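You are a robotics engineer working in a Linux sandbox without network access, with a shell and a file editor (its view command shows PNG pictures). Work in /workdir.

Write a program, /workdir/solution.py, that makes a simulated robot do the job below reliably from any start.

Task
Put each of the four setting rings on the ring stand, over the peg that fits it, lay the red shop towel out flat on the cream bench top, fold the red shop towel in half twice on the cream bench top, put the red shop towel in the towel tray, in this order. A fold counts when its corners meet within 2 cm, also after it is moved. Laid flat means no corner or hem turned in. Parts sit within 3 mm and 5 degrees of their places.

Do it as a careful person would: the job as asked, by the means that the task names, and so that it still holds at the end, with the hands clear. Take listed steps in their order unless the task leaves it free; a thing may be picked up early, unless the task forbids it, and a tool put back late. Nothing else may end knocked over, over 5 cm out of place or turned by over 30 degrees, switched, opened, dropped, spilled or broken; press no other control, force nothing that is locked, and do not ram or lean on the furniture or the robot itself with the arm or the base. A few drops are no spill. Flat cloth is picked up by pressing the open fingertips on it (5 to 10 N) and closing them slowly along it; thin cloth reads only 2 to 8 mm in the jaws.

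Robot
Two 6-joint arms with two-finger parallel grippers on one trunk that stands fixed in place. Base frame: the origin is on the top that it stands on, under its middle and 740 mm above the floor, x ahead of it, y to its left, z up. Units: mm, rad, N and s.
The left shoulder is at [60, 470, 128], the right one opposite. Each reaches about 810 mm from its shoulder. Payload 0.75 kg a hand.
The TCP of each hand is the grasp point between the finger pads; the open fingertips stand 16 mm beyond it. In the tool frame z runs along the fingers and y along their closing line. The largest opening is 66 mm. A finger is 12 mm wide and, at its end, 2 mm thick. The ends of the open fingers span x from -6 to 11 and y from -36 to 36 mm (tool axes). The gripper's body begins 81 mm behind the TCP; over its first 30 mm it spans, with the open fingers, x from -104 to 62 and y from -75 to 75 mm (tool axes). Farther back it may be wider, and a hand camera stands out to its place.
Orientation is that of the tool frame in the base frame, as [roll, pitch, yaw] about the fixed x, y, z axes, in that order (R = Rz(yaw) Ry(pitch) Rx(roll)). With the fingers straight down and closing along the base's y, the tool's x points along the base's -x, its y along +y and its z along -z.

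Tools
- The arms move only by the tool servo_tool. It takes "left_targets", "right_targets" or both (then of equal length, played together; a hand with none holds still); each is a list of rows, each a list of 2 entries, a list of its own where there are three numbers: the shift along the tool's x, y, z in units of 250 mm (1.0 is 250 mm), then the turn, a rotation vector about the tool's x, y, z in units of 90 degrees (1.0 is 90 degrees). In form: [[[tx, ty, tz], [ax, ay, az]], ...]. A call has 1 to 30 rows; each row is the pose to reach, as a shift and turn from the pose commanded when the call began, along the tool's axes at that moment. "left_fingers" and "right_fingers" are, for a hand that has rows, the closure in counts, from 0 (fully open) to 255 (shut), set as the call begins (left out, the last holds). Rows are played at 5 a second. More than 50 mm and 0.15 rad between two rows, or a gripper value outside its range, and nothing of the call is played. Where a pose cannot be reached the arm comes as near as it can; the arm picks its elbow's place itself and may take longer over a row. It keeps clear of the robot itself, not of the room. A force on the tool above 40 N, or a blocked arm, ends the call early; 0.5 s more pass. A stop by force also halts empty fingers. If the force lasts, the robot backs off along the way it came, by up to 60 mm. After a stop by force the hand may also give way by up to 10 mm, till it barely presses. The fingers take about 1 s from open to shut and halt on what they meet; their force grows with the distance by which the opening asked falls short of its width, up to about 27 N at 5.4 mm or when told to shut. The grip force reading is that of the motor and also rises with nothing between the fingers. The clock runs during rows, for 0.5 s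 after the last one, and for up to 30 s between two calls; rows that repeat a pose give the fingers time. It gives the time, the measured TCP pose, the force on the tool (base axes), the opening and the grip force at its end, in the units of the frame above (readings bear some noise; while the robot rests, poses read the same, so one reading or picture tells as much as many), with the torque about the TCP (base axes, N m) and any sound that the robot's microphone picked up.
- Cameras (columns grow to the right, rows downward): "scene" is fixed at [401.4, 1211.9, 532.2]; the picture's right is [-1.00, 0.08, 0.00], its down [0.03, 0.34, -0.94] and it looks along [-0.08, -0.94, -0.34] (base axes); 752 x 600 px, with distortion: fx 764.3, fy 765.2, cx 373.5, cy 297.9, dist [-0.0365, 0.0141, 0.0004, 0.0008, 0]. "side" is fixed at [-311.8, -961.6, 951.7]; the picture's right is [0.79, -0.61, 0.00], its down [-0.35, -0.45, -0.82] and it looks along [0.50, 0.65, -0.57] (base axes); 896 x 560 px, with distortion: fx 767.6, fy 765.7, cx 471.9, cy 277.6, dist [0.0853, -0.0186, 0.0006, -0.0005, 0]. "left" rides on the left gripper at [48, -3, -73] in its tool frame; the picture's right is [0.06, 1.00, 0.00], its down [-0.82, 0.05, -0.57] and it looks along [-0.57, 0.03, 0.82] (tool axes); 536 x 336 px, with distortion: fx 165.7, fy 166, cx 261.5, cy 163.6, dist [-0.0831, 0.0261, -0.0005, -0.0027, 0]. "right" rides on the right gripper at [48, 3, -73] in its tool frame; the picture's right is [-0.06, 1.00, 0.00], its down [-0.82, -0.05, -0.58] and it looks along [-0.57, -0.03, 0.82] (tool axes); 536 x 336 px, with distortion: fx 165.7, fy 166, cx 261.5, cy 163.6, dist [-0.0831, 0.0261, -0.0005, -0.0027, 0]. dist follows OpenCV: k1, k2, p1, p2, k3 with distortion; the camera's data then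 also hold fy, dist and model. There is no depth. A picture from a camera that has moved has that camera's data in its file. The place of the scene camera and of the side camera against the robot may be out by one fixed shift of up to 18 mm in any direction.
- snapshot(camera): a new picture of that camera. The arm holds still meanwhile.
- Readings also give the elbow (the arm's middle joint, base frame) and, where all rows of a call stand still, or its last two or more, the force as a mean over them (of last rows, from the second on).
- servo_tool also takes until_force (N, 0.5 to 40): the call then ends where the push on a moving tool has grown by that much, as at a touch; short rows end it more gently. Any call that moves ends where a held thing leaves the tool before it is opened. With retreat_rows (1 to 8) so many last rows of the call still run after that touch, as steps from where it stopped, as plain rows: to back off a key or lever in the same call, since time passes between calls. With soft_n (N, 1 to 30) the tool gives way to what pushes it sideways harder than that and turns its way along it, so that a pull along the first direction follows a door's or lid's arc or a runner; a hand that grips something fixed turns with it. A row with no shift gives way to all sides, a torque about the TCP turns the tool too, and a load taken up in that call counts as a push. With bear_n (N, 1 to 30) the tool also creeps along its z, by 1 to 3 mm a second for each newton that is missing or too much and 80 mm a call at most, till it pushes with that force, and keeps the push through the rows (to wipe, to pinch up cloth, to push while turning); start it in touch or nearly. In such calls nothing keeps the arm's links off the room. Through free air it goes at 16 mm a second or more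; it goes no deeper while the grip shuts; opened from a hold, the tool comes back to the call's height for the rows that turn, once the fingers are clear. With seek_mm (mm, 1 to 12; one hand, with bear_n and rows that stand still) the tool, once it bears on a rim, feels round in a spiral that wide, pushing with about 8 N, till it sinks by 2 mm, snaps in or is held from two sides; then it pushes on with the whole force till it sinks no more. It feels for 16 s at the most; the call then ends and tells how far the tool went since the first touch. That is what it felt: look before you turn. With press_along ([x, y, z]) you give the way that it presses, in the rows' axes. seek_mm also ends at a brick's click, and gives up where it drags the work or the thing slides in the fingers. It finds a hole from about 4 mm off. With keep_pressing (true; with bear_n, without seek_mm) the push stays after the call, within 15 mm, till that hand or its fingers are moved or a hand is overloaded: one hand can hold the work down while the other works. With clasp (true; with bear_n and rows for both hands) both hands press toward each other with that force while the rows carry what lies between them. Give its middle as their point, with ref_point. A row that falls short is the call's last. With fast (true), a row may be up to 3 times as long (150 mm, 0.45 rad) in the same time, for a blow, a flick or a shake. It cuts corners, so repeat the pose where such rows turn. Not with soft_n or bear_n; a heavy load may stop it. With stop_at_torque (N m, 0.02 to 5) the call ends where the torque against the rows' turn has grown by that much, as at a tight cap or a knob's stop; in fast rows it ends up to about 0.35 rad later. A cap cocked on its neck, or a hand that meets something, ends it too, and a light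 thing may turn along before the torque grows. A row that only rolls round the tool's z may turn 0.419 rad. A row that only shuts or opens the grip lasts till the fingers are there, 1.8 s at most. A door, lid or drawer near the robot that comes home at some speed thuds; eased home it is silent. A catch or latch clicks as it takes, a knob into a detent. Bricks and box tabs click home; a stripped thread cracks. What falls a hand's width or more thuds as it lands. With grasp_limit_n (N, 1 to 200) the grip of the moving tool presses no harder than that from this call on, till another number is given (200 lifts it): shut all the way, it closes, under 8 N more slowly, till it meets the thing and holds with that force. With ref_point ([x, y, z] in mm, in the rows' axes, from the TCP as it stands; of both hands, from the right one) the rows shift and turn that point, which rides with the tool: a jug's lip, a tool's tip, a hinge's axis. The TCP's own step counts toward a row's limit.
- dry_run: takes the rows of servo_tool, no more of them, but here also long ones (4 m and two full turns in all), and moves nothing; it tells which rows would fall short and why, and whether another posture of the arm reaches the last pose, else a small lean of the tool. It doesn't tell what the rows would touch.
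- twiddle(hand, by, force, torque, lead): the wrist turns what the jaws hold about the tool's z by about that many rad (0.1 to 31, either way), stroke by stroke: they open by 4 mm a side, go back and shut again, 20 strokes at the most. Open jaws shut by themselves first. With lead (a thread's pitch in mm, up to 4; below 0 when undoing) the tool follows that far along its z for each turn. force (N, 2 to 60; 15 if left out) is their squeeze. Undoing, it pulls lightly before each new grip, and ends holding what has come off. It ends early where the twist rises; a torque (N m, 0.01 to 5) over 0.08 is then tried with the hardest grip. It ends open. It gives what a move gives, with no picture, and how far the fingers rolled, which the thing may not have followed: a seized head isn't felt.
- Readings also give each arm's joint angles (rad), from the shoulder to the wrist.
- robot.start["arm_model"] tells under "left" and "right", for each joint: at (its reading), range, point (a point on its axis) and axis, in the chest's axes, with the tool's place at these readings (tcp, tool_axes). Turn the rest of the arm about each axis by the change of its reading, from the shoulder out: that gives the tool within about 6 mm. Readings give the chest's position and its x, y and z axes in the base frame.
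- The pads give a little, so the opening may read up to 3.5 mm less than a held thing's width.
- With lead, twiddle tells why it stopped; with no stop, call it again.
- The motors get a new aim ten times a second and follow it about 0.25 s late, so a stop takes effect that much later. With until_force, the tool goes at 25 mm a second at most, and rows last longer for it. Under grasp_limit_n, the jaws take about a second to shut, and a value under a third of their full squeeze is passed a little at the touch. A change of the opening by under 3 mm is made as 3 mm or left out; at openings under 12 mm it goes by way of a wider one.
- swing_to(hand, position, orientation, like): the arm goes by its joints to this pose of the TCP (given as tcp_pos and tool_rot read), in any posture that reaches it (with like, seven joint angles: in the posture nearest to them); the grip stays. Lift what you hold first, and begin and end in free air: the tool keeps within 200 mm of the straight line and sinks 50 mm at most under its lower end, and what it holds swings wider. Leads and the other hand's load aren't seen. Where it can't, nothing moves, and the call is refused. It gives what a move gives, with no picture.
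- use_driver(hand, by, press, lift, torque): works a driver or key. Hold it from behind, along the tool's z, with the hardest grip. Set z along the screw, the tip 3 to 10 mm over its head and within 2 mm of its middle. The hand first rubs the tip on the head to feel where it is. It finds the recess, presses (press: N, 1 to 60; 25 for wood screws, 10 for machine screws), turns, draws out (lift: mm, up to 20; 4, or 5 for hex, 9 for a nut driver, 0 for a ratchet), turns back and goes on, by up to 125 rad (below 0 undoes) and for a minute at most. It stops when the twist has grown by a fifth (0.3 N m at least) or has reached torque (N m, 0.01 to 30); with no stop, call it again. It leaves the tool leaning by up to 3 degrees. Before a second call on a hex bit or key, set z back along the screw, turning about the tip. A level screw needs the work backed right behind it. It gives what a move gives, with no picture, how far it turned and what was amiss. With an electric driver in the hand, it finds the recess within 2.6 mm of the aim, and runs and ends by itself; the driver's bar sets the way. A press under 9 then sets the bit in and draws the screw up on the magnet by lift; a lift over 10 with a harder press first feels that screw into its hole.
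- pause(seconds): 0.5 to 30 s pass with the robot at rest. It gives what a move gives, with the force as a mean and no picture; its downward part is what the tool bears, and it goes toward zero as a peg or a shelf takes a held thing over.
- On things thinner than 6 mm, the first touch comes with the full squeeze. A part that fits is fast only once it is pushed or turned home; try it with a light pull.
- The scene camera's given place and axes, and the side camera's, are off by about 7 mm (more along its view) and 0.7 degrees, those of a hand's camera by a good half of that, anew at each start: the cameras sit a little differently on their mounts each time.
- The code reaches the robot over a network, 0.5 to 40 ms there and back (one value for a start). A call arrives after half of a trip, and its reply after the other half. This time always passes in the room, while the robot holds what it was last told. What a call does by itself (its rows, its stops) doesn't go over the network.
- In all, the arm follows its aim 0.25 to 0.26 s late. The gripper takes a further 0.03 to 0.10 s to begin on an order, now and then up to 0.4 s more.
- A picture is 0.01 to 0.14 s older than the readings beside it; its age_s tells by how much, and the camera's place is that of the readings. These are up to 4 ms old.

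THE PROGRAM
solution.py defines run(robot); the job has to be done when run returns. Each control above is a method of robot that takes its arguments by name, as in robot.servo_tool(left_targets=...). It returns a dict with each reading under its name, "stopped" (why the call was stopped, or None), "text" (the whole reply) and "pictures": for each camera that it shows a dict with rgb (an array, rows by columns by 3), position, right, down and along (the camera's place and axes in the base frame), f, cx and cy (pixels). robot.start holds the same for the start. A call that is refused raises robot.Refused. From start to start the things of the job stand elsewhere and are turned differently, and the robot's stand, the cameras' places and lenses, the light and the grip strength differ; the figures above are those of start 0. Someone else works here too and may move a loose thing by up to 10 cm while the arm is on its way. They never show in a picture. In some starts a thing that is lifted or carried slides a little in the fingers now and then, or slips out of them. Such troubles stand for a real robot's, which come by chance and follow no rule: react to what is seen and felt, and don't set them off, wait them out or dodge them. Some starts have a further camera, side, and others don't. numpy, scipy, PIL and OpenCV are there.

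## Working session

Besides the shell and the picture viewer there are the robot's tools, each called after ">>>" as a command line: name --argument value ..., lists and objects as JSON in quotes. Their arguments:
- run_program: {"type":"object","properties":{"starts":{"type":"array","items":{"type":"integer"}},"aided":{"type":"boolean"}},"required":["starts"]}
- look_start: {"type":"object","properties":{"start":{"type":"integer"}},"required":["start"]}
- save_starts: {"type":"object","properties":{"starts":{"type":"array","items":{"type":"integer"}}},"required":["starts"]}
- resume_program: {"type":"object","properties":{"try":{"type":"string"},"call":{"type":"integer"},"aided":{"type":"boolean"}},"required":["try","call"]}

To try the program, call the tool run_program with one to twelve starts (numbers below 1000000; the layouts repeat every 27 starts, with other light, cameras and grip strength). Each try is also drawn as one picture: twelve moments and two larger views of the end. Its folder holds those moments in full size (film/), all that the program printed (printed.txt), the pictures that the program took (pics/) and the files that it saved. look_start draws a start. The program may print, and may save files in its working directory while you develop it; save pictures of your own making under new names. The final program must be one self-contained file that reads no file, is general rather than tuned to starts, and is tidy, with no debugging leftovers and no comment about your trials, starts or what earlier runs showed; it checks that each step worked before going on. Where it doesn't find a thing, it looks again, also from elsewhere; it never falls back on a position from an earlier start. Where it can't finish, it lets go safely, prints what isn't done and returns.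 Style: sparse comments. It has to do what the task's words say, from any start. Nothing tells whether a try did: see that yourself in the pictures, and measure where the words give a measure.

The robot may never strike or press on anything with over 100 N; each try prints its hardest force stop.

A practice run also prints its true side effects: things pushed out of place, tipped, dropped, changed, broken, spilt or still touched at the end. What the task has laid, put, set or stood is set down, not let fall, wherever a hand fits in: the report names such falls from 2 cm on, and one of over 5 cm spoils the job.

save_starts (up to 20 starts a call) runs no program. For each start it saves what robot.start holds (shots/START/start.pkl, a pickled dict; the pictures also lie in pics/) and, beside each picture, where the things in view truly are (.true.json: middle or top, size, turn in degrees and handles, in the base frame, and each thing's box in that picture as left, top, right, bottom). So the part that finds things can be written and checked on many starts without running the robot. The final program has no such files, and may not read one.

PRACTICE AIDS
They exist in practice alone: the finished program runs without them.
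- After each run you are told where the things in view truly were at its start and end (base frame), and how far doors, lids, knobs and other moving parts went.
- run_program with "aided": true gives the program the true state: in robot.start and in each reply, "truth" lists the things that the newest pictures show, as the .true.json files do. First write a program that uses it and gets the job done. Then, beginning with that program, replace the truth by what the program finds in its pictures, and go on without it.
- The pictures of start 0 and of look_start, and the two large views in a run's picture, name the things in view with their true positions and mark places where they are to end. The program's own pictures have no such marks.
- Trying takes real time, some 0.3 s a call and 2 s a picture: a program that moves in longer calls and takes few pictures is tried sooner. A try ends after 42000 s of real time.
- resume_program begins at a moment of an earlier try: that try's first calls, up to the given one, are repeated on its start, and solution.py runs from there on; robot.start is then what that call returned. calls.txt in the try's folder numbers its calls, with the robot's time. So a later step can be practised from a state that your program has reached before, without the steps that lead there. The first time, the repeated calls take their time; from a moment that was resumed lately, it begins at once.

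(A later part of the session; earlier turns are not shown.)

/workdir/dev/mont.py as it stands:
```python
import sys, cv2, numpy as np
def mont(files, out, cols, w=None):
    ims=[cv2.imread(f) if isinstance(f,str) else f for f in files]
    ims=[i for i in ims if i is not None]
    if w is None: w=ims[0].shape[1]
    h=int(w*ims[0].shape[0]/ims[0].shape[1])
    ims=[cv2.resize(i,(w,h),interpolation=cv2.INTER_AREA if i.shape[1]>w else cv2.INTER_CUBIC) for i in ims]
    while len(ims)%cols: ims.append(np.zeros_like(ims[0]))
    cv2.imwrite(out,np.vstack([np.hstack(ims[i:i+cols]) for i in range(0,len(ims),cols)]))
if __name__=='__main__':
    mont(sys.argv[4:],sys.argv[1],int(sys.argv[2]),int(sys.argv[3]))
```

>>> run_program --starts '[121,122,123,124,125,126,127,128,129,130,131,132]' --aided true

```text
start 121: the program ran to its end; ended at 1382 s after 743 calls; force stops 0; side effects: none; picture: runs/128_start121/film.png
truly, at the start (base frame, mm): ring stand middle [579.0, 304.0, 21.0], turned -146.0 degrees; tiny setting ring middle [404.0, -546.0, 8.0], turned -106.0 degrees; small setting ring middle [541.0, -369.0, 8.0], turned -37.0 degrees; middle setting ring middle [526.0, -222.0, 8.0], turned -151.0 degrees; large setting ring middle [652.0, -296.0, 8.0], turned -109.0 degrees; red shop towel middle [265.0, 337.0, 17.0], its own corners [[238.0, 334.0, 1.0], [200.0, 272.0, 7.0], [187.0, 291.0, 29.0], [381.0, 425.0, 1.0]], 24% lying open; cream bench top top [335.0, 30.0, 0.0], turned -90.0 degrees; towel tray top [320.0, -320.0, 4.0], turned -90.0 degrees; towel tray middle [320.0, -320.0, 15.0], turned -90.0 degrees
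truly, at the end (base frame, mm): ring stand middle [580.0, 311.0, 21.0], turned -144.0 degrees; tiny setting ring middle [655.0, 365.0, 28.0], turned -32.0 degrees; small setting ring middle [613.0, 335.0, 28.0], turned 105.0 degrees; middle setting ring middle [565.0, 300.0, 28.0], turned -28.0 degrees; large setting ring middle [511.0, 262.0, 28.0], turned -28.0 degrees; red shop towel middle [398.0, 57.0, 6.0], its own corners [[370.0, -4.0, 1.0], [399.0, -83.0, 12.0], [205.0, 104.0, 1.0], [471.0, 236.0, 19.0]], 67% lying open; cream bench top top [335.0, 30.0, 0.0], turned -90.0 degrees; towel tray top [320.0, -320.0, 4.0], turned -90.0 degrees; towel tray middle [320.0, -320.0, 15.0], turned -90.0 degrees
Stopped: time
Not done: the towel laid flat, the towel folded twice, the towel in the tray

start 122: the program ran to its end; ended at 1547 s after 893 calls; force stops 0; side effects: none; picture: runs/128_start122/film.png
truly, at the start (base frame, mm): ring stand middle [573.0, 317.0, 21.0], turned -172.0 degrees; tiny setting ring middle [362.0, -146.0, 8.0], turned 79.0 degrees; small setting ring middle [640.0, -104.0, 8.0], turned 159.0 degrees; middle setting ring middle [424.0, -32.0, 8.0], turned -3.0 degrees; large setting ring middle [457.0, 54.0, 8.0], turned -129.0 degrees; red shop towel middle [324.0, 411.0, 18.0], its own corners [[305.0, 405.0, 1.0], [264.0, 354.0, 17.0], [282.0, 340.0, 18.0], [361.0, 525.0, 1.0]], 25% lying open; cream bench top top [335.0, 30.0, 0.0], turned -90.0 degrees; towel tray top [320.0, -320.0, 4.0], turned -90.0 degrees; towel tray middle [320.0, -320.0, 15.0], turned -90.0 degrees
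truly, at the end (base frame, mm): ring stand middle [578.0, 318.0, 21.0], turned -172.0 degrees; tiny setting ring middle [670.0, 330.0, 28.0], turned 142.0 degrees; small setting ring middle [618.0, 323.0, 28.0], turned -92.0 degrees; middle setting ring middle [561.0, 315.0, 28.0], turned 57.0 degrees; large setting ring middle [495.0, 306.0, 28.0], turned -85.0 degrees; red shop towel middle [445.0, -29.0, 18.0], its own corners [[501.0, 13.0, 1.0], [346.0, 19.0, 2.0], [340.0, -14.0, 23.0], [460.0, 5.0, 8.0]], 20% lying open; cream bench top top [335.0, 30.0, 0.0], turned -90.0 degrees; towel tray top [320.0, -320.0, 4.0], turned -90.0 degrees; towel tray middle [320.0, -320.0, 15.0], turned -90.0 degrees
Stopped: time
Not done: the towel laid flat, the towel folded twice, the towel in the tray

start 123: the program ran to its end; ended at 1352 s after 816 calls; force stops 0; side effects: none; picture: runs/128_start123/film.png
truly, at the start (base frame, mm): ring stand middle [294.0, 37.0, 21.0], turned 118.0 degrees; tiny setting ring middle [432.0, 148.0, 8.0], turned 42.0 degrees; small setting ring middle [487.0, -57.0, 8.0], turned 115.0 degrees; middle setting ring middle [557.0, -210.0, 8.0], turned -77.0 degrees; large setting ring middle [508.0, -344.0, 8.0], turned -176.0 degrees; red shop towel middle [280.0, 382.0, 17.0], its own corners [[258.0, 382.0, 1.0], [204.0, 349.0, 18.0], [221.0, 331.0, 17.0], [372.0, 470.0, 1.0]], 27% lying open; cream bench top top [335.0, 30.0, 0.0], turned -90.0 degrees; towel tray top [320.0, -320.0, 4.0], turned -90.0 degrees; towel tray middle [320.0, -320.0, 15.0], turned -90.0 degrees
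truly, at the end (base frame, mm): ring stand middle [301.0, 36.0, 21.0], turned 109.0 degrees; tiny setting ring middle [332.0, -51.0, 28.0], turned -30.0 degrees; small setting ring middle [315.0, -2.0, 28.0], turned 178.0 degrees; middle setting ring middle [295.0, 53.0, 28.0], turned -137.0 degrees; large setting ring middle [274.0, 115.0, 28.0], turned -116.0 degrees; red shop towel middle [317.0, -335.0, 9.0], its own corners [[240.0, -269.0, 5.0], [244.0, -269.0, 7.0], [243.0, -251.0, 6.0], [243.0, -257.0, 8.0]], 26% lying open; cream bench top top [335.0, 30.0, 0.0], turned -90.0 degrees; towel tray top [320.0, -320.0, 4.0], turned -90.0 degrees; towel tray middle [320.0, -320.0, 15.0], turned -90.0 degrees
Done.

start 124: the program ran to its end; ended at 1439 s after 889 calls; force stops 0; side effects: none; picture: runs/128_start124/film.png
truly, at the start (base frame, mm): ring stand middle [538.0, 333.0, 21.0], turned 70.0 degrees; tiny setting ring middle [508.0, -317.0, 8.0], turned 37.0 degrees; small setting ring middle [585.0, -272.0, 8.0], turned 72.0 degrees; middle setting ring middle [445.0, -54.0, 8.0], turned -118.0 degrees; large setting ring middle [519.0, 147.0, 8.0], turned 161.0 degrees; red shop towel middle [343.0, 358.0, 15.0], its own corners [[314.0, 357.0, 1.0], [281.0, 300.0, 24.0], [309.0, 297.0, 8.0], [411.0, 414.0, 1.0]], 30% lying open; cream bench top top [335.0, 30.0, 0.0], turned -90.0 degrees; towel tray top [320.0, -320.0, 4.0], turned -90.0 degrees; towel tray middle [320.0, -320.0, 15.0], turned -90.0 degrees
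truly, at the end (base frame, mm): ring stand middle [544.0, 342.0, 21.0], turned 69.0 degrees; tiny setting ring middle [511.0, 257.0, 28.0], turned 111.0 degrees; small setting ring middle [529.0, 305.0, 28.0], turned 79.0 degrees; middle setting ring middle [550.0, 359.0, 28.0], turned 66.0 degrees; large setting ring middle [574.0, 421.0, 28.0], turned -114.0 degrees; red shop towel middle [315.0, -340.0, 8.0], its own corners [[236.0, -267.0, 11.0], [244.0, -266.0, 7.0], [243.0, -272.0, 6.0], [237.0, -269.0, 12.0]], 26% lying open; cream bench top top [335.0, 30.0, 0.0], turned -90.0 degrees; towel tray top [320.0, -320.0, 4.0], turned -90.0 degrees; towel tray middle [320.0, -320.0, 15.0], turned -90.0 degrees
Done.

start 125: the program ran to its end; ended at 1365 s after 905 calls; force stops 0; side effects: none; picture: runs/128_start125/film.png
truly, at the start (base frame, mm): ring stand middle [483.0, 320.0, 21.0], turned 65.0 degrees; tiny setting ring middle [462.0, 51.0, 8.0], turned -40.0 degrees; small setting ring middle [549.0, -250.0, 8.0], turned -149.0 degrees; middle setting ring middle [446.0, -177.0, 8.0], turned -134.0 degrees; large setting ring middle [526.0, -44.0, 8.0], turned 6.0 degrees; red shop towel middle [286.0, 497.0, 20.0], its own corners [[274.0, 480.0, 1.0], [241.0, 425.0, 17.0], [220.0, 428.0, 24.0], [325.0, 624.0, 1.0]], 23% lying open; cream bench top top [285.0, 80.0, 0.0], turned -90.0 degrees; towel tray top [270.0, -270.0, 4.0], turned -90.0 degrees; towel tray middle [270.0, -270.0, 15.0], turned -90.0 degrees
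truly, at the end (base frame, mm): ring stand middle [486.0, 330.0, 21.0], turned 65.0 degrees; tiny setting ring middle [448.0, 246.0, 28.0], turned -25.0 degrees; small setting ring middle [469.0, 294.0, 28.0], turned -167.0 degrees; middle setting ring middle [494.0, 346.0, 28.0], turned 9.0 degrees; large setting ring middle [521.0, 406.0, 28.0], turned 128.0 degrees; red shop towel middle [268.0, -284.0, 9.0], its own corners [[197.0, -203.0, 9.0], [194.0, -208.0, 18.0], [196.0, -211.0, 5.0], [200.0, -210.0, 6.0]], 27% lying open; cream bench top top [285.0, 80.0, 0.0], turned -90.0 degrees; towel tray top [270.0, -270.0, 4.0], turned -90.0 degrees; towel tray middle [270.0, -270.0, 15.0], turned -90.0 degrees
Done.

start 126: the program ran to its end; ended at 1346 s after 880 calls; force stops 0; side effects: none; picture: runs/128_start126/film.png
truly, at the start (base frame, mm): ring stand middle [573.0, 352.0, 21.0], turned 25.0 degrees; tiny setting ring middle [565.0, -458.0, 8.0], turned 111.0 degrees; small setting ring middle [625.0, -298.0, 8.0], turned -117.0 degrees; middle setting ring middle [292.0, -130.0, 8.0], turned 80.0 degrees; large setting ring middle [575.0, 195.0, 8.0], turned 143.0 degrees; red shop towel middle [279.0, 414.0, 19.0], its own corners [[271.0, 399.0, 1.0], [239.0, 345.0, 12.0], [203.0, 372.0, 10.0], [316.0, 544.0, 1.0]], 22% lying open; cream bench top top [335.0, 30.0, 0.0], turned -90.0 degrees; towel tray top [320.0, -320.0, 4.0], turned -90.0 degrees; towel tray middle [320.0, -320.0, 15.0], turned -90.0 degrees
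truly, at the end (base frame, mm): ring stand middle [577.0, 352.0, 21.0], turned 25.0 degrees; tiny setting ring middle [494.0, 313.0, 28.0], turned -143.0 degrees; small setting ring middle [541.0, 335.0, 28.0], turned -28.0 degrees; middle setting ring middle [594.0, 360.0, 28.0], turned 146.0 degrees; large setting ring middle [654.0, 388.0, 28.0], turned -152.0 degrees; red shop towel middle [266.0, 20.0, 2.0], its own corners [[136.0, 190.0, 2.0], [113.0, -114.0, 1.0], [349.0, -143.0, 2.0], [376.0, 169.0, 7.0]], 88% lying open; cream bench top top [335.0, 30.0, 0.0], turned -90.0 degrees; towel tray top [320.0, -320.0, 4.0], turned -90.0 degrees; towel tray middle [320.0, -320.0, 15.0], turned -90.0 degrees
Stopped: time
Not done: the towel laid flat, the towel folded twice, the towel in the tray

start 127: the program ran to its end; ended at 1372 s after 842 calls; force stops 0; side effects: none; picture: runs/128_start127/film.png
truly, at the start (base frame, mm): ring stand middle [371.0, 213.0, 21.0], turned 6.0 degrees; tiny setting ring middle [543.0, 116.0, 8.0], turned -30.0 degrees; small setting ring middle [431.0, -515.0, 8.0], turned 133.0 degrees; middle setting ring middle [575.0, -254.0, 8.0], turned -36.0 degrees; large setting ring middle [575.0, -30.0, 8.0], turned 75.0 degrees; red shop towel middle [353.0, 409.0, 18.0], its own corners [[331.0, 401.0, 1.0], [292.0, 363.0, 20.0], [312.0, 360.0, 20.0], [396.0, 514.0, 1.0]], 24% lying open; cream bench top top [335.0, 30.0, 0.0], turned -90.0 degrees; towel tray top [320.0, -320.0, 4.0], turned -90.0 degrees; towel tray middle [320.0, -320.0, 15.0], turned -90.0 degrees
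truly, at the end (base frame, mm): ring stand middle [379.0, 216.0, 21.0], turned 6.0 degrees; tiny setting ring middle [287.0, 207.0, 28.0], turned -16.0 degrees; small setting ring middle [339.0, 212.0, 28.0], turned -95.0 degrees; middle setting ring middle [397.0, 218.0, 28.0], turned 67.0 degrees; large setting ring middle [463.0, 225.0, 28.0], turned 139.0 degrees; red shop towel middle [321.0, -333.0, 8.0], its own corners [[246.0, -260.0, 17.0], [257.0, -260.0, 5.0], [253.0, -255.0, 11.0], [250.0, -254.0, 13.0]], 27% lying open; cream bench top top [335.0, 30.0, 0.0], turned -90.0 degrees; towel tray top [320.0, -320.0, 4.0], turned -90.0 degrees; towel tray middle [320.0, -320.0, 15.0], turned -90.0 degrees
Done.

start 128: the program ran to its end; ended at 1184 s after 809 calls; force stops 0; side effects: none; picture: runs/128_start128/film.png
truly, at the start (base frame, mm): ring stand middle [503.0, 234.0, 21.0], turned -163.0 degrees; tiny setting ring middle [499.0, -48.0, 8.0], turned -135.0 degrees; small setting ring middle [593.0, -524.0, 8.0], turned 49.0 degrees; middle setting ring middle [655.0, -288.0, 8.0], turned 2.0 degrees; large setting ring middle [409.0, -54.0, 8.0], turned 29.0 degrees; red shop towel middle [304.0, 338.0, 19.0], its own corners [[285.0, 335.0, 1.0], [226.0, 296.0, 17.0], [253.0, 272.0, 10.0], [363.0, 388.0, 2.0]], 23% lying open; cream bench top top [335.0, 30.0, 0.0], turned -90.0 degrees; towel tray top [320.0, -320.0, 4.0], turned -90.0 degrees; towel tray middle [320.0, -320.0, 15.0], turned -90.0 degrees
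truly, at the end (base frame, mm): ring stand middle [510.0, 241.0, 21.0], turned -161.0 degrees; tiny setting ring middle [597.0, 271.0, 28.0], turned 154.0 degrees; small setting ring middle [548.0, 253.0, 28.0], turned -175.0 degrees; middle setting ring middle [493.0, 234.0, 28.0], turned 77.0 degrees; large setting ring middle [431.0, 213.0, 28.0], turned 103.0 degrees; red shop towel middle [318.0, -337.0, 8.0], its own corners [[248.0, -264.0, 22.0], [245.0, -267.0, 5.0], [251.0, -257.0, 7.0], [250.0, -262.0, 22.0]], 27% lying open; cream bench top top [335.0, 30.0, 0.0], turned -90.0 degrees; towel tray top [320.0, -320.0, 4.0], turned -90.0 degrees; towel tray middle [320.0, -320.0, 15.0], turned -90.0 degrees
Done.

start 129: the program ran to its end; ended at 1386 s after 948 calls; force stops 0; side effects: none; picture: runs/128_start129/film.png
truly, at the start (base frame, mm): ring stand middle [521.0, 284.0, 21.0], turned -60.0 degrees; tiny setting ring middle [607.0, 20.0, 8.0], turned -121.0 degrees; small setting ring middle [561.0, -173.0, 8.0], turned 176.0 degrees; middle setting ring middle [539.0, -287.0, 8.0], turned 64.0 degrees; large setting ring middle [554.0, -81.0, 8.0], turned -105.0 degrees; red shop towel middle [285.0, 348.0, 17.0], its own corners [[265.0, 345.0, 1.0], [212.0, 300.0, 18.0], [229.0, 296.0, 18.0], [356.0, 419.0, 1.0]], 26% lying open; cream bench top top [335.0, 30.0, 0.0], turned -90.0 degrees; towel tray top [320.0, -320.0, 4.0], turned -90.0 degrees; towel tray middle [320.0, -320.0, 15.0], turned -90.0 degrees
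truly, at the end (base frame, mm): ring stand middle [523.0, 286.0, 21.0], turned -46.0 degrees; tiny setting ring middle [460.0, 352.0, 28.0], turned -11.0 degrees; small setting ring middle [495.0, 315.0, 28.0], turned -130.0 degrees; middle setting ring middle [535.0, 273.0, 28.0], turned 122.0 degrees; large setting ring middle [582.0, 226.0, 28.0], turned 80.0 degrees; red shop towel middle [411.0, 43.0, 2.0], its own corners [[257.0, -112.0, 1.0], [565.0, -111.0, 1.0], [563.0, 195.0, 1.0], [275.0, 186.0, 1.0]], 99% lying open; cream bench top top [335.0, 30.0, 0.0], turned -90.0 degrees; towel tray top [320.0, -320.0, 4.0], turned -90.0 degrees; towel tray middle [320.0, -320.0, 15.0], turned -90.0 degrees
Stopped: time
Not done: the towel laid flat, the towel folded twice, the towel in the tray

start 130: the program ran to its end; ended at 1346 s after 815 calls; force stops 0; side effects: none; picture: runs/128_start130/film.png
truly, at the start (base frame, mm): ring stand middle [526.0, 300.0, 21.0], turned -2.0 degrees; tiny setting ring middle [491.0, -150.0, 8.0], turned 160.0 degrees; small setting ring middle [490.0, 10.0, 8.0], turned 19.0 degrees; middle setting ring middle [600.0, -405.0, 8.0], turned 69.0 degrees; large setting ring middle [342.0, -21.0, 8.0], turned -117.0 degrees; red shop towel middle [278.0, 352.0, 21.0], its own corners [[262.0, 347.0, 1.0], [256.0, 238.0, 1.0], [205.0, 307.0, 15.0], [350.0, 415.0, 1.0]], 22% lying open; cream bench top top [335.0, 30.0, 0.0], turned -90.0 degrees; towel tray top [320.0, -320.0, 4.0], turned -90.0 degrees; towel tray middle [320.0, -320.0, 15.0], turned -90.0 degrees
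truly, at the end (base frame, mm): ring stand middle [519.0, 293.0, 21.0], turned 2.0 degrees; tiny setting ring middle [427.0, 291.0, 28.0], turned -113.0 degrees; small setting ring middle [479.0, 293.0, 28.0], turned 48.0 degrees; middle setting ring middle [537.0, 294.0, 28.0], turned -176.0 degrees; large setting ring middle [604.0, 296.0, 28.0], turned 178.0 degrees; red shop towel middle [319.0, -333.0, 8.0], its own corners [[243.0, -257.0, 12.0], [247.0, -256.0, 11.0], [251.0, -257.0, 7.0], [249.0, -258.0, 5.0]], 27% lying open; cream bench top top [335.0, 30.0, 0.0], turned -90.0 degrees; towel tray top [320.0, -320.0, 4.0], turned -90.0 degrees; towel tray middle [320.0, -320.0, 15.0], turned -90.0 degrees
Done.

start 131: the program ran to its end; ended at 1656 s after 1052 calls; force stops 0; side effects: none; picture: runs/128_start131/film.png
truly, at the start (base frame, mm): ring stand middle [454.0, 226.0, 21.0], turned -171.0 degrees; tiny setting ring middle [264.0, 53.0, 8.0], turned 59.0 degrees; small setting ring middle [599.0, -303.0, 8.0], turned -109.0 degrees; middle setting ring middle [489.0, -220.0, 8.0], turned -102.0 degrees; large setting ring middle [391.0, 38.0, 8.0], turned -53.0 degrees; red shop towel middle [265.0, 500.0, 18.0], its own corners [[247.0, 488.0, 1.0], [215.0, 438.0, 16.0], [224.0, 410.0, 2.0], [343.0, 608.0, 1.0]], 25% lying open; cream bench top top [285.0, 80.0, 0.0], turned -90.0 degrees; towel tray top [270.0, -270.0, 4.0], turned -90.0 degrees; towel tray middle [270.0, -270.0, 15.0], turned -90.0 degrees
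truly, at the end (base frame, mm): ring stand middle [457.0, 230.0, 21.0], turned -180.0 degrees; tiny setting ring middle [549.0, 230.0, 28.0], turned -143.0 degrees; small setting ring middle [497.0, 229.0, 28.0], turned -55.0 degrees; middle setting ring middle [439.0, 229.0, 28.0], turned -8.0 degrees; large setting ring middle [373.0, 230.0, 28.0], turned -19.0 degrees; red shop towel middle [391.0, 46.0, 3.0], its own corners [[539.0, 195.0, 1.0], [523.0, -100.0, 1.0], [290.0, -108.0, 1.0], [285.0, 178.0, 15.0]], 83% lying open; cream bench top top [285.0, 80.0, 0.0], turned -90.0 degrees; towel tray top [270.0, -270.0, 4.0], turned -90.0 degrees; towel tray middle [270.0, -270.0, 15.0], turned -90.0 degrees
Stopped: time
Not done: the towel laid flat, the towel folded twice, the towel in the tray

start 132: the program ran to its end; ended at 1545 s after 1005 calls; force stops 0; side effects: none; picture: runs/128_start132/film.png
truly, at the start (base frame, mm): ring stand middle [471.0, 246.0, 21.0], turned 10.0 degrees; tiny setting ring middle [418.0, -155.0, 8.0], turned -135.0 degrees; small setting ring middle [656.0, -105.0, 8.0], turned 107.0 degrees; middle setting ring middle [534.0, -290.0, 8.0], turned -33.0 degrees; large setting ring middle [422.0, 46.0, 8.0], turned -99.0 degrees; red shop towel middle [343.0, 358.0, 15.0], its own corners [[314.0, 357.0, 1.0], [281.0, 300.0, 24.0], [309.0, 297.0, 8.0], [411.0, 414.0, 1.0]], 30% lying open; cream bench top top [335.0, 30.0, 0.0], turned -90.0 degrees; towel tray top [320.0, -320.0, 4.0], turned -90.0 degrees; towel tray middle [320.0, -320.0, 15.0], turned -90.0 degrees
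truly, at the end (base frame, mm): ring stand middle [478.0, 252.0, 21.0], turned 10.0 degrees; tiny setting ring middle [388.0, 236.0, 28.0], turned -111.0 degrees; small setting ring middle [438.0, 245.0, 28.0], turned -166.0 degrees; middle setting ring middle [496.0, 255.0, 28.0], turned 68.0 degrees; large setting ring middle [561.0, 266.0, 28.0], turned -57.0 degrees; red shop towel middle [407.0, 29.0, 4.0], its own corners [[433.0, 209.0, 12.0], [363.0, -33.0, 24.0], [382.0, -179.0, 5.0], [268.0, 87.0, 26.0]], 62% lying open; cream bench top top [335.0, 30.0, 0.0], turned -90.0 degrees; towel tray top [320.0, -320.0, 4.0], turned -90.0 degrees; towel tray middle [320.0, -320.0, 15.0], turned -90.0 degrees
Stopped: time
Not done: the towel laid flat, the towel folded twice, the towel in the tray
```

```bash
cd /workdir && python3 dev/seq.py 128
```

```text
128_start121 !missed the small ring .24 | U327 .21 !stopped in row 4 (lef .21 | U360 .31 !stopped in row 4 (lef .18 | U393 .19 !the towel is out of r .19 | U414 .39 .33 | U448 .41 | U483 .24 !the towel is out of r .24 | U503 .22 !the towel is out of r .22 | U523 .19 !the towel is out of r .17 | U544 .24 !the towel is out of r .25 | U567 .27 !the towel is out of r .19 | U590 .22 !stopped in row 4 (rig .15 !miss .15 | U635 .28 | U671 .34 | U705 .32 [728 1358s] FAILED time [743 1382s] END ['the towel laid flat', 'the towel folded twice', 'the towel in the tray']
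128_start122 !stopped in row 7 (lef .24 | U284 .41 .52 | U319 .32 .48 | L352 t02 .52 | L376 t13 .41 | U399 .36 .55 | L431 t01 .65 | L455 t03 .55 | U479 .32 .47 | L512 t13 .47 | U536 .31 | U570 .29 .40 | U607 .21 !the towel is out of r .21 | U627 .36 .54 | L671 t01 .84 | L695 t01 1.0 (B9/23/7 .3 .4 .2) | untuck0 76 [53.88 32.55]@716 1.0 (B6/21/7 .3 .5 .2) | square [[21.0, 58.0], [-18.0, -20.0]]@740 1.0 (B6/20/6 .4 .4 .1) | square [[-1.0, 27.0], [5.0, -7.0]]@757 .98 (B6/22/7 .3 .1 .1) | untuck0 68 [60.73 45.95]@774 1.0 (B1/18/6 .3 .2 .1) | square [[7.0, 40.0], [-8.0, 5.0]]@798 1.0 (B3/16/5 .4 .3 .1) FLAT .53 | STEP1@832 [7,13,13,7] .27 | STEP2@858 [9,9,12,12] .28 | STEP3@875 [4,4,1,1] | U883 [889 1538s] FAILED time [893 1547s] END ['the towel laid flat', 'the towel folded twice', 'the towel in the tray']
128_start123 .27 | U258 .42 .54 | L292 t02 .54 | U316 .37 .64 | L360 t12 .92 | L384 t03 .84 | U407 .30 .42 !miss .42 | U453 .50 .57 | L487 t12 .91 | L511 t03 .84 | U534 .32 .53 | L570 t12 .98 (.-5 .2 .0 .-0) | square [[4.0, 19.0], [-2.0, -18.0]]@591 1.0 (.-1 .2 .0 .0) | square [[-5.0, -1.0], [4.0, 2.0]]@608 1.0 (.-1 .2 .1 .2) | square [[-1.0, 1.0], [2.0, -1.0]]@625 1.0 (.-1 .2 .1 .1) FLAT .53 | STEP1@659 [6,6,6,6] .27 | STEP2@685 [9,8,15,8] .27 | STEP3@765 [4,4,6,6] [816 1352s] END [] [ 7.3   2.05 -0.15] 21:56:52
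128_start124 !stopped in row 17 (le !stopped in row 6 (lef .30 | U322 .39 .63 | L357 t03 1.0 (.4 .6 .-1 B3/14/6) | square [[-14.0, 36.0], [11.0, -9.0]]@378 1.0 (.4 .2 .-1 B2/15/7) FLAT .53 | STEP1@412 [9,9,7,7] .27 | STEP2@438 [4,6,16,4] .27 | STEP3@455 [1,4,13,1] .27 | U527 .19 | U545 .17 !the towel is out of r .17 | U569 .26 !the towel is out of r .23 | U592 .28 !the towel is out of r .23 !miss .22 | U624 .26 .51 | L659 t01 .94 (B11/6/5 A23/2/4 .1 B6/12/5) | square [[-12.0, 9.0], [30.0, -8.0]]@680 .90 (.5 B24/4/3 .1 B4/11/3) | L706 t23 .92 !stopped (left hand):  .87 .92 | L749 t01 .93 | L773 t23 1.0 (.3 A14/1/1 .1 .1) | square [[-20.0, 4.0], [-6.0, -6.0]]@797 1.0 (.3 .2 .0 .2) FLAT .53 | STEP1@831 [8,3,3,8] .27 | STEP2@857 [10,10,15,10] .27 | STEP3@874 [2,6,6,2] [889 1439s] END [] [ 4.24  8.9  -0.01] 21:58:40
128_start125 !stopped in row 7 (rig !missed the large ring .23 | U317 .47 .83 | L356 t23 1.0 (.-1 .2 .2 A53/3/12) | untuck3 92 [50.42 58.77]@377 .96 (.1 .1 .2 B55/4/14) | square [[-8.0, 76.0], [16.0, 8.0]]@407 .96 (.0 .-0 .1 A58/3/15) | untuck3 100 [56.46 39.8 ]@424 .96 (.0 .1 .2 A53/3/12) | square [[9.0, 48.0], [-10.0, -7.0]]@448 .99 (.1 .1 .2 A49/3/13) | untuck3 82 [72.57 64.26]@465 .98 (.1 .1 .2 A50/3/11) | square [[-26.0, 1.0], [27.0, 22.0]]@489 1.0 (.2 .1 .1 A50/2/12) | untuck3 86 [74.67 66.1 ]@506 1.0 (.2 .2 .2 A50/3/12) | square [[4.0, 54.0], [0.0, 31.0]]@530 .99 (.2 .1 .2 A52/3/12) | untuck3 92 [56.86 41.44]@547 .99 (.2 .1 .1 A52/3/12) | L580 t23 1.0 (.-3 .0 .2 .4) | square [[-14.0, -6.0], [9.0, 9.0]]@601 1.0 (.-0 .0 .1 .3) FLAT .52 | STEP1@635 [7,5,5,7] .25 | STEP2@661 [8,17,8,10] | U669 .17 !the towel is out of r .21 | U690 .46 .72 | L729 t03 .99 (B10/12/6 .2 A15/1/-1 .3) | square [[-1.0, 9.0], [3.0, -10.0]]@750 1.0 (B7/11/6 .2 .1 .2) FLAT .53 | STEP1@784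 [9,9,7,7] .26 | STEP2@810 [17,14,8,8] .27 | STEP3@890 [8,11,4,4] [905 1365s] END [] [ 1.95 10.34  0.  ] 21:52:13
128_start126 !stopped in row 5 (lef !the large ring doesn' .21 | U327 .29 .67 | L373 t23 .92 | L397 t01 .86 | L421 t23 1.0 (.-1 .7 .3 A51/1/12) | untuck3 98 [79.82 63.41]@442 .94 (.-2 A17/1/6 .2 A58/2/16) | square [[21.0, 37.0], [29.0, -28.0]]@466 .95 (.-1 .1 .3 A59/2/15) | untuck3 106 [51.37 41.44]@483 .94 (.-2 .2 .3 A54/2/13) | square [[7.0, 76.0], [36.0, -18.0]]@507 .95 (.-1 .2 .2 A59/2/13) | untuck3 106 [54.3  49.85]@524 .90 (.-2 .2 .3 A54/2/13) | square [[-40.0, 8.0], [49.0, 37.0]]@548 .99 (.1 .2 .2 A56/2/18) | untuck3 90 [74.3 61.9]@565 .87 (.1 A33/1/3 .3 A47/2/13) | square [[63.0, 70.0], [16.0, 21.0]]@592 .97 (.-0 .2 .3 A56/2/14) | untuck3 102 [53.39 44.2 ]@609 .90 (.-0 .2 .3 A52/2/13) | L642 t23 1.0 (.-3 A14/1/6 .2 A53/2/14) | untuck3 98 [78.68 62.06]@663 .90 (.-3 A18/1/6 .5 A50/2/12) | square [[25.0, 87.0], [49.0, -34.0]]@687 .94 (.-1 .1 .3 A58/2/14) | untuck3 104 [49.78 43.42]@704 .93 (.-1 .2 A13/1/2 A54/2/13) | square [[-36.0, -3.0], [24.0, 5.0]]@728 .99 (.1 .2 .3 A53/3/16) | untuck3 94 [60.25 36.01]@745 .95 (.1 .2 .2 A41/1/10) | square [[59.0, 16.0], [-2.0, 39.0]]@769 .97 (.0 .2 .2 A44/2/10) | untuck3 84 [57.63 48.5 ]@786 .88 (.0 .2 A22/1/3 A33/2/9) | square [[16.0, 108.0], [47.0, -17.0]]@810 .98 (.0 .2 .3 A46/2/10) | untuck3 88 [52.9  47.99]@827 .86 (.1 .3 A18/1/4 A32/2/9) | L863 t23 [872 1331s] FAILED time [880 1346s] END ['the towel laid flat', 'the towel folded twice', 'the towel in the tray']
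128_start127 .24 | U296 .29 .50 | L331 t12 .54 | U354 .46 | L389 t03 1.0 (.3 A16/3/4 .5 .4) FLAT .53 | STEP1@427 [4,4,2,2] .26 | STEP2@453 [1,7,2,1] .27 | STEP3@470 [2,3,2,2] .26 | U542 .16 | U560 .45 .68 | L593 t12 .97 (B4/13/5 .2 .3 .0) | square [[11.0, 21.0], [14.0, -10.0]]@614 1.0 (.2 .2 .3 .0) | square [[0.0, 8.0], [2.0, -11.0]]@631 1.0 (.2 .2 .3 .0) FLAT .53 | STEP1@665 [24,24,17,17] !miss .52 | L688 t13 .55 | U712 .46 .74 | L746 t23 1.0 (.3 .3 .4 .2) FLAT .53 | STEP1@784 [5,5,5,5] .27 | STEP2@810 [12,34,4,4] .28 | STEP3@827 [8,9,4,4] [842 1372s] END [] [5.69 4.81 0.  ] 21:58:13
128_start128 !missed the tiny ring .23 | U319 .35 .61 | L355 t23 .99 (.4 .1 .1 A34/1/14) | untuck3 80 [75.21 48.26]@376 .96 (.4 .1 .1 A22/1/9) | square [[2.0, 71.0], [34.0, -3.0]]@400 .99 (.3 .0 .1 A24/1/10) | untuck3 60 [46.32 43.55]@417 .99 (.4 .1 .2 A22/1/10) | square [[0.0, 6.0], [27.0, 4.0]]@441 1.0 (.4 .1 .2 A20/1/10) | untuck3 52 [57.64 39.24]@458 1.0 (.4 .0 .2 A17/1/9) | square [[-9.0, 1.0], [25.0, 15.0]]@482 1.0 (.3 .1 .2 A17/1/9) | untuck3 48 [55.48 38.29]@499 .98 (.3 .1 .1 A19/1/8) | square [[-19.0, 11.0], [58.0, 55.0]]@523 .99 (.4 .2 .2 A15/1/9) | untuck3 44 [50.8  38.21]@540 1.0 (.3 .1 .1 A17/1/9) | L573 t23 1.0 (.4 .1 .2 A23/1/9) | untuck3 60 [56.93 37.25]@594 .95 (.4 .1 .2 A15/1/9) | square [[-30.0, 2.0], [46.0, 28.0]]@618 .99 (.3 .0 .2 A13/1/9) | untuck3 42 [49.64 34.09]@635 1.0 (.3 .0 .2 A16/1/9) | square [[11.0, 33.0], [31.0, -3.0]]@659 1.0 (.4 .1 .2 A17/1/9) | untuck3 50 [43.   37.36]@676 .97 (.4 .1 .2 .1) | square [[-23.0, 12.0], [54.0, 47.0]]@700 .98 (.4 .1 .2 .0) | square [[14.0, 3.0], [-3.0, 1.0]]@717 1.0 (.3 .2 .2 .0) FLAT .53 | STEP1@751 [14,13,13,14] .26 | STEP2@777 [10,20,15,10] .27 | STEP3@794 [3,12,12,3] [809 1184s] END [] [5.53 7.14 0.04] 21:42:33
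128_start129 .26 | U307 .29 .59 !miss .59 | L357 t12 .99 (.2 A85/1/29 .1 B53/4/12) | untuck1 124 [ 79.77 -50.79]@378 .99 (.1 A86/1/30 .1 B53/5/13) | square [[-23.0, -29.0], [41.0, -58.0]]@402 .94 (.2 B85/4/18 A14/1/1 A38/1/16) | untuck1 122 [50.47  0.  ]@419 .92 (.1 A85/1/27 A17/1/1 A40/1/16) | square [[-13.0, 25.0], [20.0, -27.0]]@443 .90 (A26/1/3 B88/4/22 A15/1/1 B40/4/14) | L469 t12 1.0 (.4 .1 .1 A32/1/11) | untuck3 76 [ 0.   32.23]@490 .96 (.4 .1 A13/1/1 A23/1/9) | square [[42.0, -2.0], [-36.0, 27.0]]@514 1.0 (.3 .1 .3 A21/1/10) | untuck3 54 [-0.55 47.21]@531 .96 (.3 .1 A14/1/3 A21/1/11) | square [[5.0, 12.0], [-3.0, -22.0]]@558 1.0 (.4 .2 .2 A20/1/12) | untuck3 54 [-22.46  28.34]@575 .94 (.4 .2 A14/1/3 A25/1/11) | square [[17.0, 6.0], [-16.0, -11.0]]@602 1.0 (.3 .2 .3 A22/1/11) | untuck3 60 [-14.21  18.57]@619 .94 (.3 .1 A15/1/3 A22/1/10) | square [[18.0, 8.0], [-14.0, -11.0]]@646 1.0 (.3 .2 .3 A20/1/11) | untuck3 54 [-13.92  15.75]@663 .87 (.3 A25/1/2 A20/1/3 A14/1/10) | L699 t03 .96 (A13/2/3 A14/1/1 A19/1/1 A33/2/11) | untuck3 72 [-91.44  48.8 ]@720 .95 (.3 .1 A18/1/2 A20/1/10) | square [[42.0, -11.0], [-34.0, 15.0]]@744 .99 (.3 .1 A16/1/3 A18/1/10) | untuck3 48 [-52.79  44.14]@761 .94 (.3 A13/1/1 A19/1/3 A22/1/10) | square [[34.0, -13.0], [-30.0, 0.0]]@785 1.0 (.2 .1 A14/1/3 A21/1/10) | untuck3 52 [-52.76  44.52]@802 .97 (.3 A13/1/1 A16/1/3 A20/1/9) | square [[38.0, 2.0], [-38.0, 37.0]]@826 .98 (.3 .1 A14/1/2 A17/1/10) | untuck3 44 [-59.78  41.95]@843 .96 (.2 .1 A19/1/2 A21/1/9) | square [[44.0, -8.0], [-39.0, 30.0]]@867 .99 (.3 .1 A15/1/3 A18/1/10) | untuck3 46 [-58.17  41.52]@884 .94 (.2 .1 A19/1/2 A22/1/10) | L920 t03 [929 1359s] FAILED time [948 1386s] END ['the towel laid flat', 'the towel folded twice', 'the towel in the tray']
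128_start130 !missed the tiny ring !the middle ring doesn !the large ring doesn' .22 | U336 .29 .49 | L373 t23 1.0 (.4 B18/4/4 .2 .7) | square [[14.0, -1.0], [-13.0, -1.0]]@397 1.0 (.3 .3 .2 .4) FLAT .53 | STEP1@431 [13,8,8,13] .28 | STEP2@457 [7,91,7,23] | U465 .17 !the towel is out of r .18 !miss .19 | U498 .38 .54 | U531 .41 .46 | L565 t12 .93 | L592 t03 .89 | L616 t12 .87 | L640 t03 1.0 (.1 .0 .3 B23/15/9) | untuck3 68 [-89.11 -26.7 ]@664 .85 (.1 .1 .3 B8/14/5) | square [[5.0, -27.0], [-4.0, -83.0]]@691 .97 (.2 .2 .3 B9/14/6) | square [[-6.0, 9.0], [14.0, -7.0]]@711 1.0 (.1 .2 .3 B10/14/7) | square [[2.0, 1.0], [-7.0, -4.0]]@731 1.0 (.2 .1 .2 B9/14/7) FLAT .52 | STEP1@768 [5,5,13,13] .26 | STEP2@794 [9,8,8,27] .28 | STEP3@811 [4,4,3,3] [815 1346s] END [] [-0.1 -0.1 -0. ] 21:56:17
128_start131 !stopped in row 6 (lef !the small ring has mo .25 | U293 .32 .39 | U328 .34 | U365 .22 !the towel is out of r .19 | U388 .19 !the towel is out of r .21 | U408 .23 !the towel is out of r .27 | U429 .34 | U464 .30 .53 !miss .55 | L513 t01 .98 (.2 .2 B12/7/3 A33/1/11) | untuck3 54 [ 0.   10.99]@534 .92 (.2 .2 .4 A39/1/17) | square [[23.0, 35.0], [-18.0, 24.0]]@558 .98 (.3 .2 .2 A33/1/17) | untuck3 56 [ 0.   48.16]@575 .94 (.2 .2 .2 A34/1/17) | square [[19.0, -1.0], [-13.0, -10.0]]@602 .99 (.3 .2 .2 A31/1/16) | untuck3 70 [-23.03  43.4 ]@619 .95 (.3 .2 B12/6/3 A35/1/16) | square [[32.0, -9.0], [-22.0, 4.0]]@646 .99 (.3 .2 .3 A28/1/13) | untuck3 72 [-37.27  20.46]@663 .95 (.2 .2 .3 A22/1/9) | square [[30.0, -2.0], [-22.0, 8.0]]@690 .99 (.3 .1 .3 A19/1/9) | untuck3 54 [-44.6   45.75]@707 .95 (.3 .2 B11/6/4 A25/1/11) | L743 t23 .89 | L767 t01 .88 | L791 t23 .99 (A14/1/-1 .2 .1 A45/1/13) | untuck3 84 [-83.02  56.59]@815 .87 (.0 .1 B13/4/-3 A33/1/13) | square [[-25.0, 56.0], [-7.0, 6.0]]@839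 .95 (.2 .1 .2 A40/1/12) | untuck3 74 [-70.33  59.4 ]@856 .94 (.1 .2 .2 A44/1/13) | square [[31.0, -3.0], [-15.0, 2.0]]@883 .99 (.2 .1 .2 A41/1/13) | untuck3 76 [-24.18  24.46]@900 1.0 (.2 .1 .1 A41/1/13) | square [[-23.0, 22.0], [-11.0, 9.0]]@924 .98 (.3 .1 .3 A39/1/14) | untuck3 74 [-70.77  54.32]@944 .95 (.2 .1 .3 A33/1/16) | square [[22.0, 1.0], [-10.0, -7.0]]@971 .99 (.3 .2 .2 A32/1/17) | untuck3 74 [-22.31  36.69]@988 .94 (.3 A20/1/2 .2 A40/1/15) | L1024 t23 [1033 1628s] FAILED time [1052 1656s] END ['the towel laid flat', 'the towel folded twice', 'the towel in the tray'
128_start132 !missed the tiny ring .33 | U314 .22 !the towel is out of r .28 !miss .24 | U347 .25 !the towel is out of r .23 | U367 .27 .59 | L404 t01 .97 (.1 B11/26/15 .5 A46/1/12) | untuck1 70 [65.43 65.32]@425 .91 (.1 B5/13/3 B13/8/6 B63/4/17) | square [[-11.0, 73.0], [10.0, -32.0]]@449 .91 (.1 B6/12/3 .5 A63/2/16) | L475 t03 .91 | L499 t12 .89 | L523 t03 1.0 (.2 .1 .2 A51/3/12) | untuck3 98 [ 70.12 -30.26]@544 .91 (.2 .2 .3 A59/2/15) | square [[14.0, 8.0], [-28.0, -10.0]]@571 1.0 (.3 .2 .2 A54/2/16) | untuck3 96 [ 55.22 -48.32]@588 .93 (.4 .2 .2 A54/2/13) | square [[15.0, -16.0], [30.0, -60.0]]@612 .94 (.4 .2 .2 A56/1/11) | untuck3 100 [ 47.83 -34.5 ]@629 .93 (.3 .2 .3 A51/2/10) | square [[20.0, -0.0], [-33.0, 1.0]]@656 1.0 (.3 .2 .3 A49/2/11) | untuck3 90 [ 51.95 -45.77]@673 .86 (B17/6/4 B21/4/2 B21/6/3 A47/1/11) | square [[25.0, -10.0], [44.0, -108.0]]@697 .95 (.3 .2 .3 A47/2/11) | untuck3 90 [ 50.32 -40.05]@714 .96 (.3 .1 .2 A43/2/11) | L747 t03 .98 (.3 .1 .3 A48/2/12) | untuck3 90 [ 73.84 -26.9 ]@768 .85 (B14/5/3 B17/4/1 B22/5/3 A46/1/12) | square [[12.0, -22.0], [52.0, -94.0]]@792 .96 (.3 .2 .3 A47/2/10) | untuck3 88 [ 54.12 -39.21]@809 .82 (B19/5/4 B16/4/2 B26/4/3 A46/1/13) | square [[22.0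, -7.0], [48.0, -114.0]]@833 .94 (.4 .2 .3 A47/2/11) | untuck3 90 [ 52.18 -40.35]@850 .96 (.4 .1 .3 A44/2/11) | square [[18.0, -26.0], [-31.0, -19.0]]@874 .99 (.4 .1 .4 A42/2/11) | untuck3 78 [ 73.82 -50.7 ]@891 .99 (.4 .1 .3 A44/2/10) | square [[2.0, -18.0], [22.0, -29.0]]@915 .97 (.4 .2 .3 A44/2/10) | untuck3 84 [ 53.38 -39.06]@932 .82 (B26/6/4 B18/4/1 B24/4/4 A43/2/12) | U967 .34 [989 1516s] FAILED time [1005 1546s] END ['the towel laid flat', 'the towel folded twice', 'the towel in the tray'
```

```bash
cd /workdir && for d in runs/128_*; do grep -hE "STACK (before|raised|again|released|stowed)|STAGE step[23]" $d/log.txt | sed 's/.*STACK//; s/.*STAGE \(step.\).*| seen/   \1 seen/; s/area.*//' | sed "s/^ before/${d:14} bef/" | cut -c1-120; done; python3 dev/mont.py /tmp/m.png 6 300 runs/128_start125/0{317_hang1,377_shape,407_shape}.png runs/128_start126/0{327_hang1,442_shape,466_shape}.png runs/128_start128/0{319_hang1,376_shape,400_shape}.png runs/128_start129/0{307_hang1,378_shape,490_shape}.png runs/128_start131/0{293_hang1,534_shape,815_shape}.png runs/128_start132/0{314_hang1,425_shape,544_shape}.png
```

```text
122 bef [65.6, 65.9] long [-160,-149,155,154] side [-4,0,6,-2] z [1,1,1,1] MAX 316
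 raised [4.1, 3.8] long [-142,-130,138,134] side [0,4,0,-3] z [1,1,1,2] MAX 279
 again [4.1, 3.5] long [-119,-115,121,113] side [0,5,-3,-3] z [1,1,1,2] MAX 239
 released [24.0, 23.8] long [-12,4,11,-2] side [-3,9,3,-9] z [6,1,1,6] MAX 24
   step2 seen [160, 160, 160, 162] lacks 14 strays 13 
 stowed [65.9, 24.0] long [-9,8,11,-9] side [-5,7,4,-6] z [10,5,6,11] MAX 22
   step3 seen [158, 179, 156, 163] lacks 14 strays 20 
123 bef [66.0, 66.0] long [-159,-156,159,157] side [-6,-1,7,1] z [2,1,1,1] MAX 318
 raised [3.1, 3.3] long [-139,-137,140,137] side [-6,-3,5,3] z [2,1,1,1] MAX 279
 again [3.1, 4.0] long [-128,-126,131,123] side [-8,-4,7,4] z [2,1,1,1] MAX 259
 released [24.0, 23.8] long [-13,-5,16,3] side [-5,0,6,0] z [1,1,3,1] MAX 32
   step2 seen [161, 158, 154, 166] lacks 10 strays 9 
 stowed [65.6, 23.8] long [-7,-8,10,4] side [-3,1,1,1] z [5,7,6,8] MAX 18
   step3 seen [155, 167, 150, 160] lacks 4 strays 3 
124 bef [65.6, 66.0] long [-160,-156,160,156] side [0,8,-1,-7] z [1,1,1,3] MAX 319
 raised [3.2, 3.6] long [-140,-137,140,137] side [-6,1,5,0] z [2,1,1,3] MAX 280
 again [3.2, 3.2] long [-125,-123,127,120] side [-2,4,3,-4] z [2,1,1,2] MAX 252
 released [24.4, 24.4] long [-4,1,4,-1] side [2,6,3,-12] z [1,1,2,7] MAX 18
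   step2 seen [159, 163, 156, 159] lacks 12 strays 16 
 stowed [65.6, 23.6] long [0,0,1,-2] side [0,3,4,-8] z [5,7,7,14] MAX 13
   step3 seen [159, 158, 158, 164] lacks 5 strays 3 
124 bef [66.0, 66.0] long [-158,-155,157,155] side [0,1,3,-4] z [2,1,5,4] MAX 315
 raised [3.2, 3.2] long [-138,-136,139,135] side [2,1,1,-4] z [2,1,5,5] MAX 277
 again [3.2, 3.6] long [-123,-123,125,121] side [2,1,1,-4] z [3,1,6,5] MAX 248
 released [24.0, 24.0] long [-10,5,6,-2] side [6,6,-3,-9] z [1,1,5,5] MAX 18
   step2 seen [160, 162, 157, 154] lacks 10 strays 6 
 stowed [66.0, 24.0] long [-4,2,2,0] side [3,4,-4,-3] z [6,7,11,12] MAX 9
   step3 seen [156, 163, 156, 164] lacks 4 strays 3 
125 bef [65.9, 65.9] long [-156,-159,156,160] side [-4,0,5,-1] z [2,1,3,4] MAX 319
 raised [2.9, 2.9] long [-136,-140,136,139] side [-7,-6,9,5] z [2,1,3,5] MAX 279
 again [2.9, 3.8] long [-119,-128,123,124] side [-8,-6,10,5] z [3,1,3,4] MAX 252
 released [23.9, 23.7] long [-8,3,4,0] side [12,-5,3,-10] z [1,2,8,8] MAX 23
   step2 seen [162, 152, 135, 166] lacks 9 strays 8 
125 bef [65.7, 65.7] long [-160,-153,158,156] side [-1,1,4,-3] z [2,1,1,7] MAX 318
 raised [3.8, 2.9] long [-138,-134,138,134] side [-3,-1,5,-1] z [2,1,1,8] MAX 276
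 again [3.8, 3.6] long [-128,-125,132,122] side [-5,-3,8,0] z [2,1,1,8] MAX 260
 released [23.5, 23.5] long [-9,-3,13,-2] side [1,7,1,-10] z [1,1,2,7] MAX 22
   step2 seen [154, 168, 162, 152] lacks 14 strays 18 
 stowed [65.9, 24.4] long [-3,-2,5,0] side [-1,3,0,-3] z [5,6,9,18] MAX 8
   step3 seen [156, 165, 157, 163] lacks 6 strays 4 
127 bef [66.0, 66.0] long [-155,-157,156,155] side [-5,-2,5,3] z [6,4,1,1] MAX 313
 raised [3.6, 6.4] long [-136,-139,138,137] side [-8,-6,8,6] z [6,4,1,1] MAX 277
 again [3.6, 4.4] long [-122,-125,124,122] side [-6,-4,6,4] z [6,4,1,1] MAX 249
 released [23.6, 24.4] long [-4,1,2,1] side [4,-1,-1,-3] z [1,2,3,4] MAX 9
   step2 seen [154, 152, 156, 162] lacks 7 strays 5 
 stowed [66.0, 24.0] long [0,0,0,1] side [2,-1,-2,0] z [5,6,8,9] MAX 4
   step3 seen [158, 160, 156, 162] lacks 6 strays 5 
127 bef [65.6, 66.0] long [-156,-159,157,158] side [-4,-3,4,2] z [5,1,1,6] MAX 317
 raised [4.4, 4.0] long [-136,-140,138,138] side [0,0,0,0] z [5,1,1,6] MAX 278
 again [4.4, 3.6] long [-123,-125,124,123] side [1,-2,1,1] z [5,1,1,6] MAX 249
 released [24.4, 23.6] long [-19,9,9,0] side [18,-1,-5,-12] z [1,2,4,6] MAX 36
   step2 seen [155, 170, 159, 155] lacks 14 strays 16 
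 stowed [65.6, 24.0] long [-3,2,3,-3] side [5,2,-1,-6] z [5,11,13,17] MAX 11
   step3 seen [162, 164, 156, 163] lacks 9 strays 6 
128 bef [65.9, 65.7] long [-153,-160,151,162] side [-5,4,-4,5] z [7,1,10,8] MAX 321
 raised [3.4, 3.8] long [-127,-138,131,133] side [-12,-4,5,11] z [6,1,10,9] MAX 272
 again [3.4, 4.2] long [-109,-127,117,119] side [-10,-3,3,9] z [5,1,10,9] MAX 247
 released [24.4, 24.1] long [-16,9,6,0] side [-6,5,4,-3] z [1,2,17,13] MAX 28
   step2 seen [152, 159, 160, 159] lacks 14 strays 13 
 stowed [65.9, 23.9] long [-5,6,1,-2] side [-3,2,1,0] z [5,7,22,22] MAX 12
   step3 seen [155, 167, 155, 161] lacks 7 strays 4 
130 bef [66.1, 66.1] long [-155,-155,154,157] side [-4,-1,9,-4] z [8,1,11,12] MAX 312
 raised [3.4, 2.3] long [-136,-141,137,140] side [-6,-2,11,-2] z [8,1,11,11] MAX 281
 again [3.4, 3.8] long [-124,-128,128,124] side [-6,-5,13,-1] z [8,1,13,5] MAX 257
 released [23.6, 23.6] long [-59,18,26,15] side [34,-15,2,-21] z [1,1,14,1] MAX 92
   step2 seen [162, 167, 160, 161] lacks 20 strays 29 
130 bef [65.7, 65.4] long [-155,-157,155,157] side [3,4,-2,-6] z [17,4,1,2] MAX 314
 raised [3.4, 5.3] long [-136,-139,136,138] side [1,1,1,-2] z [17,4,1,2] MAX 276
 again [3.4, 3.8] long [-122,-125,124,123] side [3,2,0,-4] z [17,4,1,2] MAX 249
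 released [24.3, 23.9] long [-19,5,9,5] side [14,1,-3,-11] z [1,1,6,6] MAX 35
   step2 seen [156, 163, 154, 159] lacks 10 strays 7 
 stowed [65.7, 23.9] long [-1,0,1,0] side [1,3,0,-4] z [5,7,11,12] MAX 8
   step3 seen [160, 162, 157, 164] lacks 4 strays 4 
```

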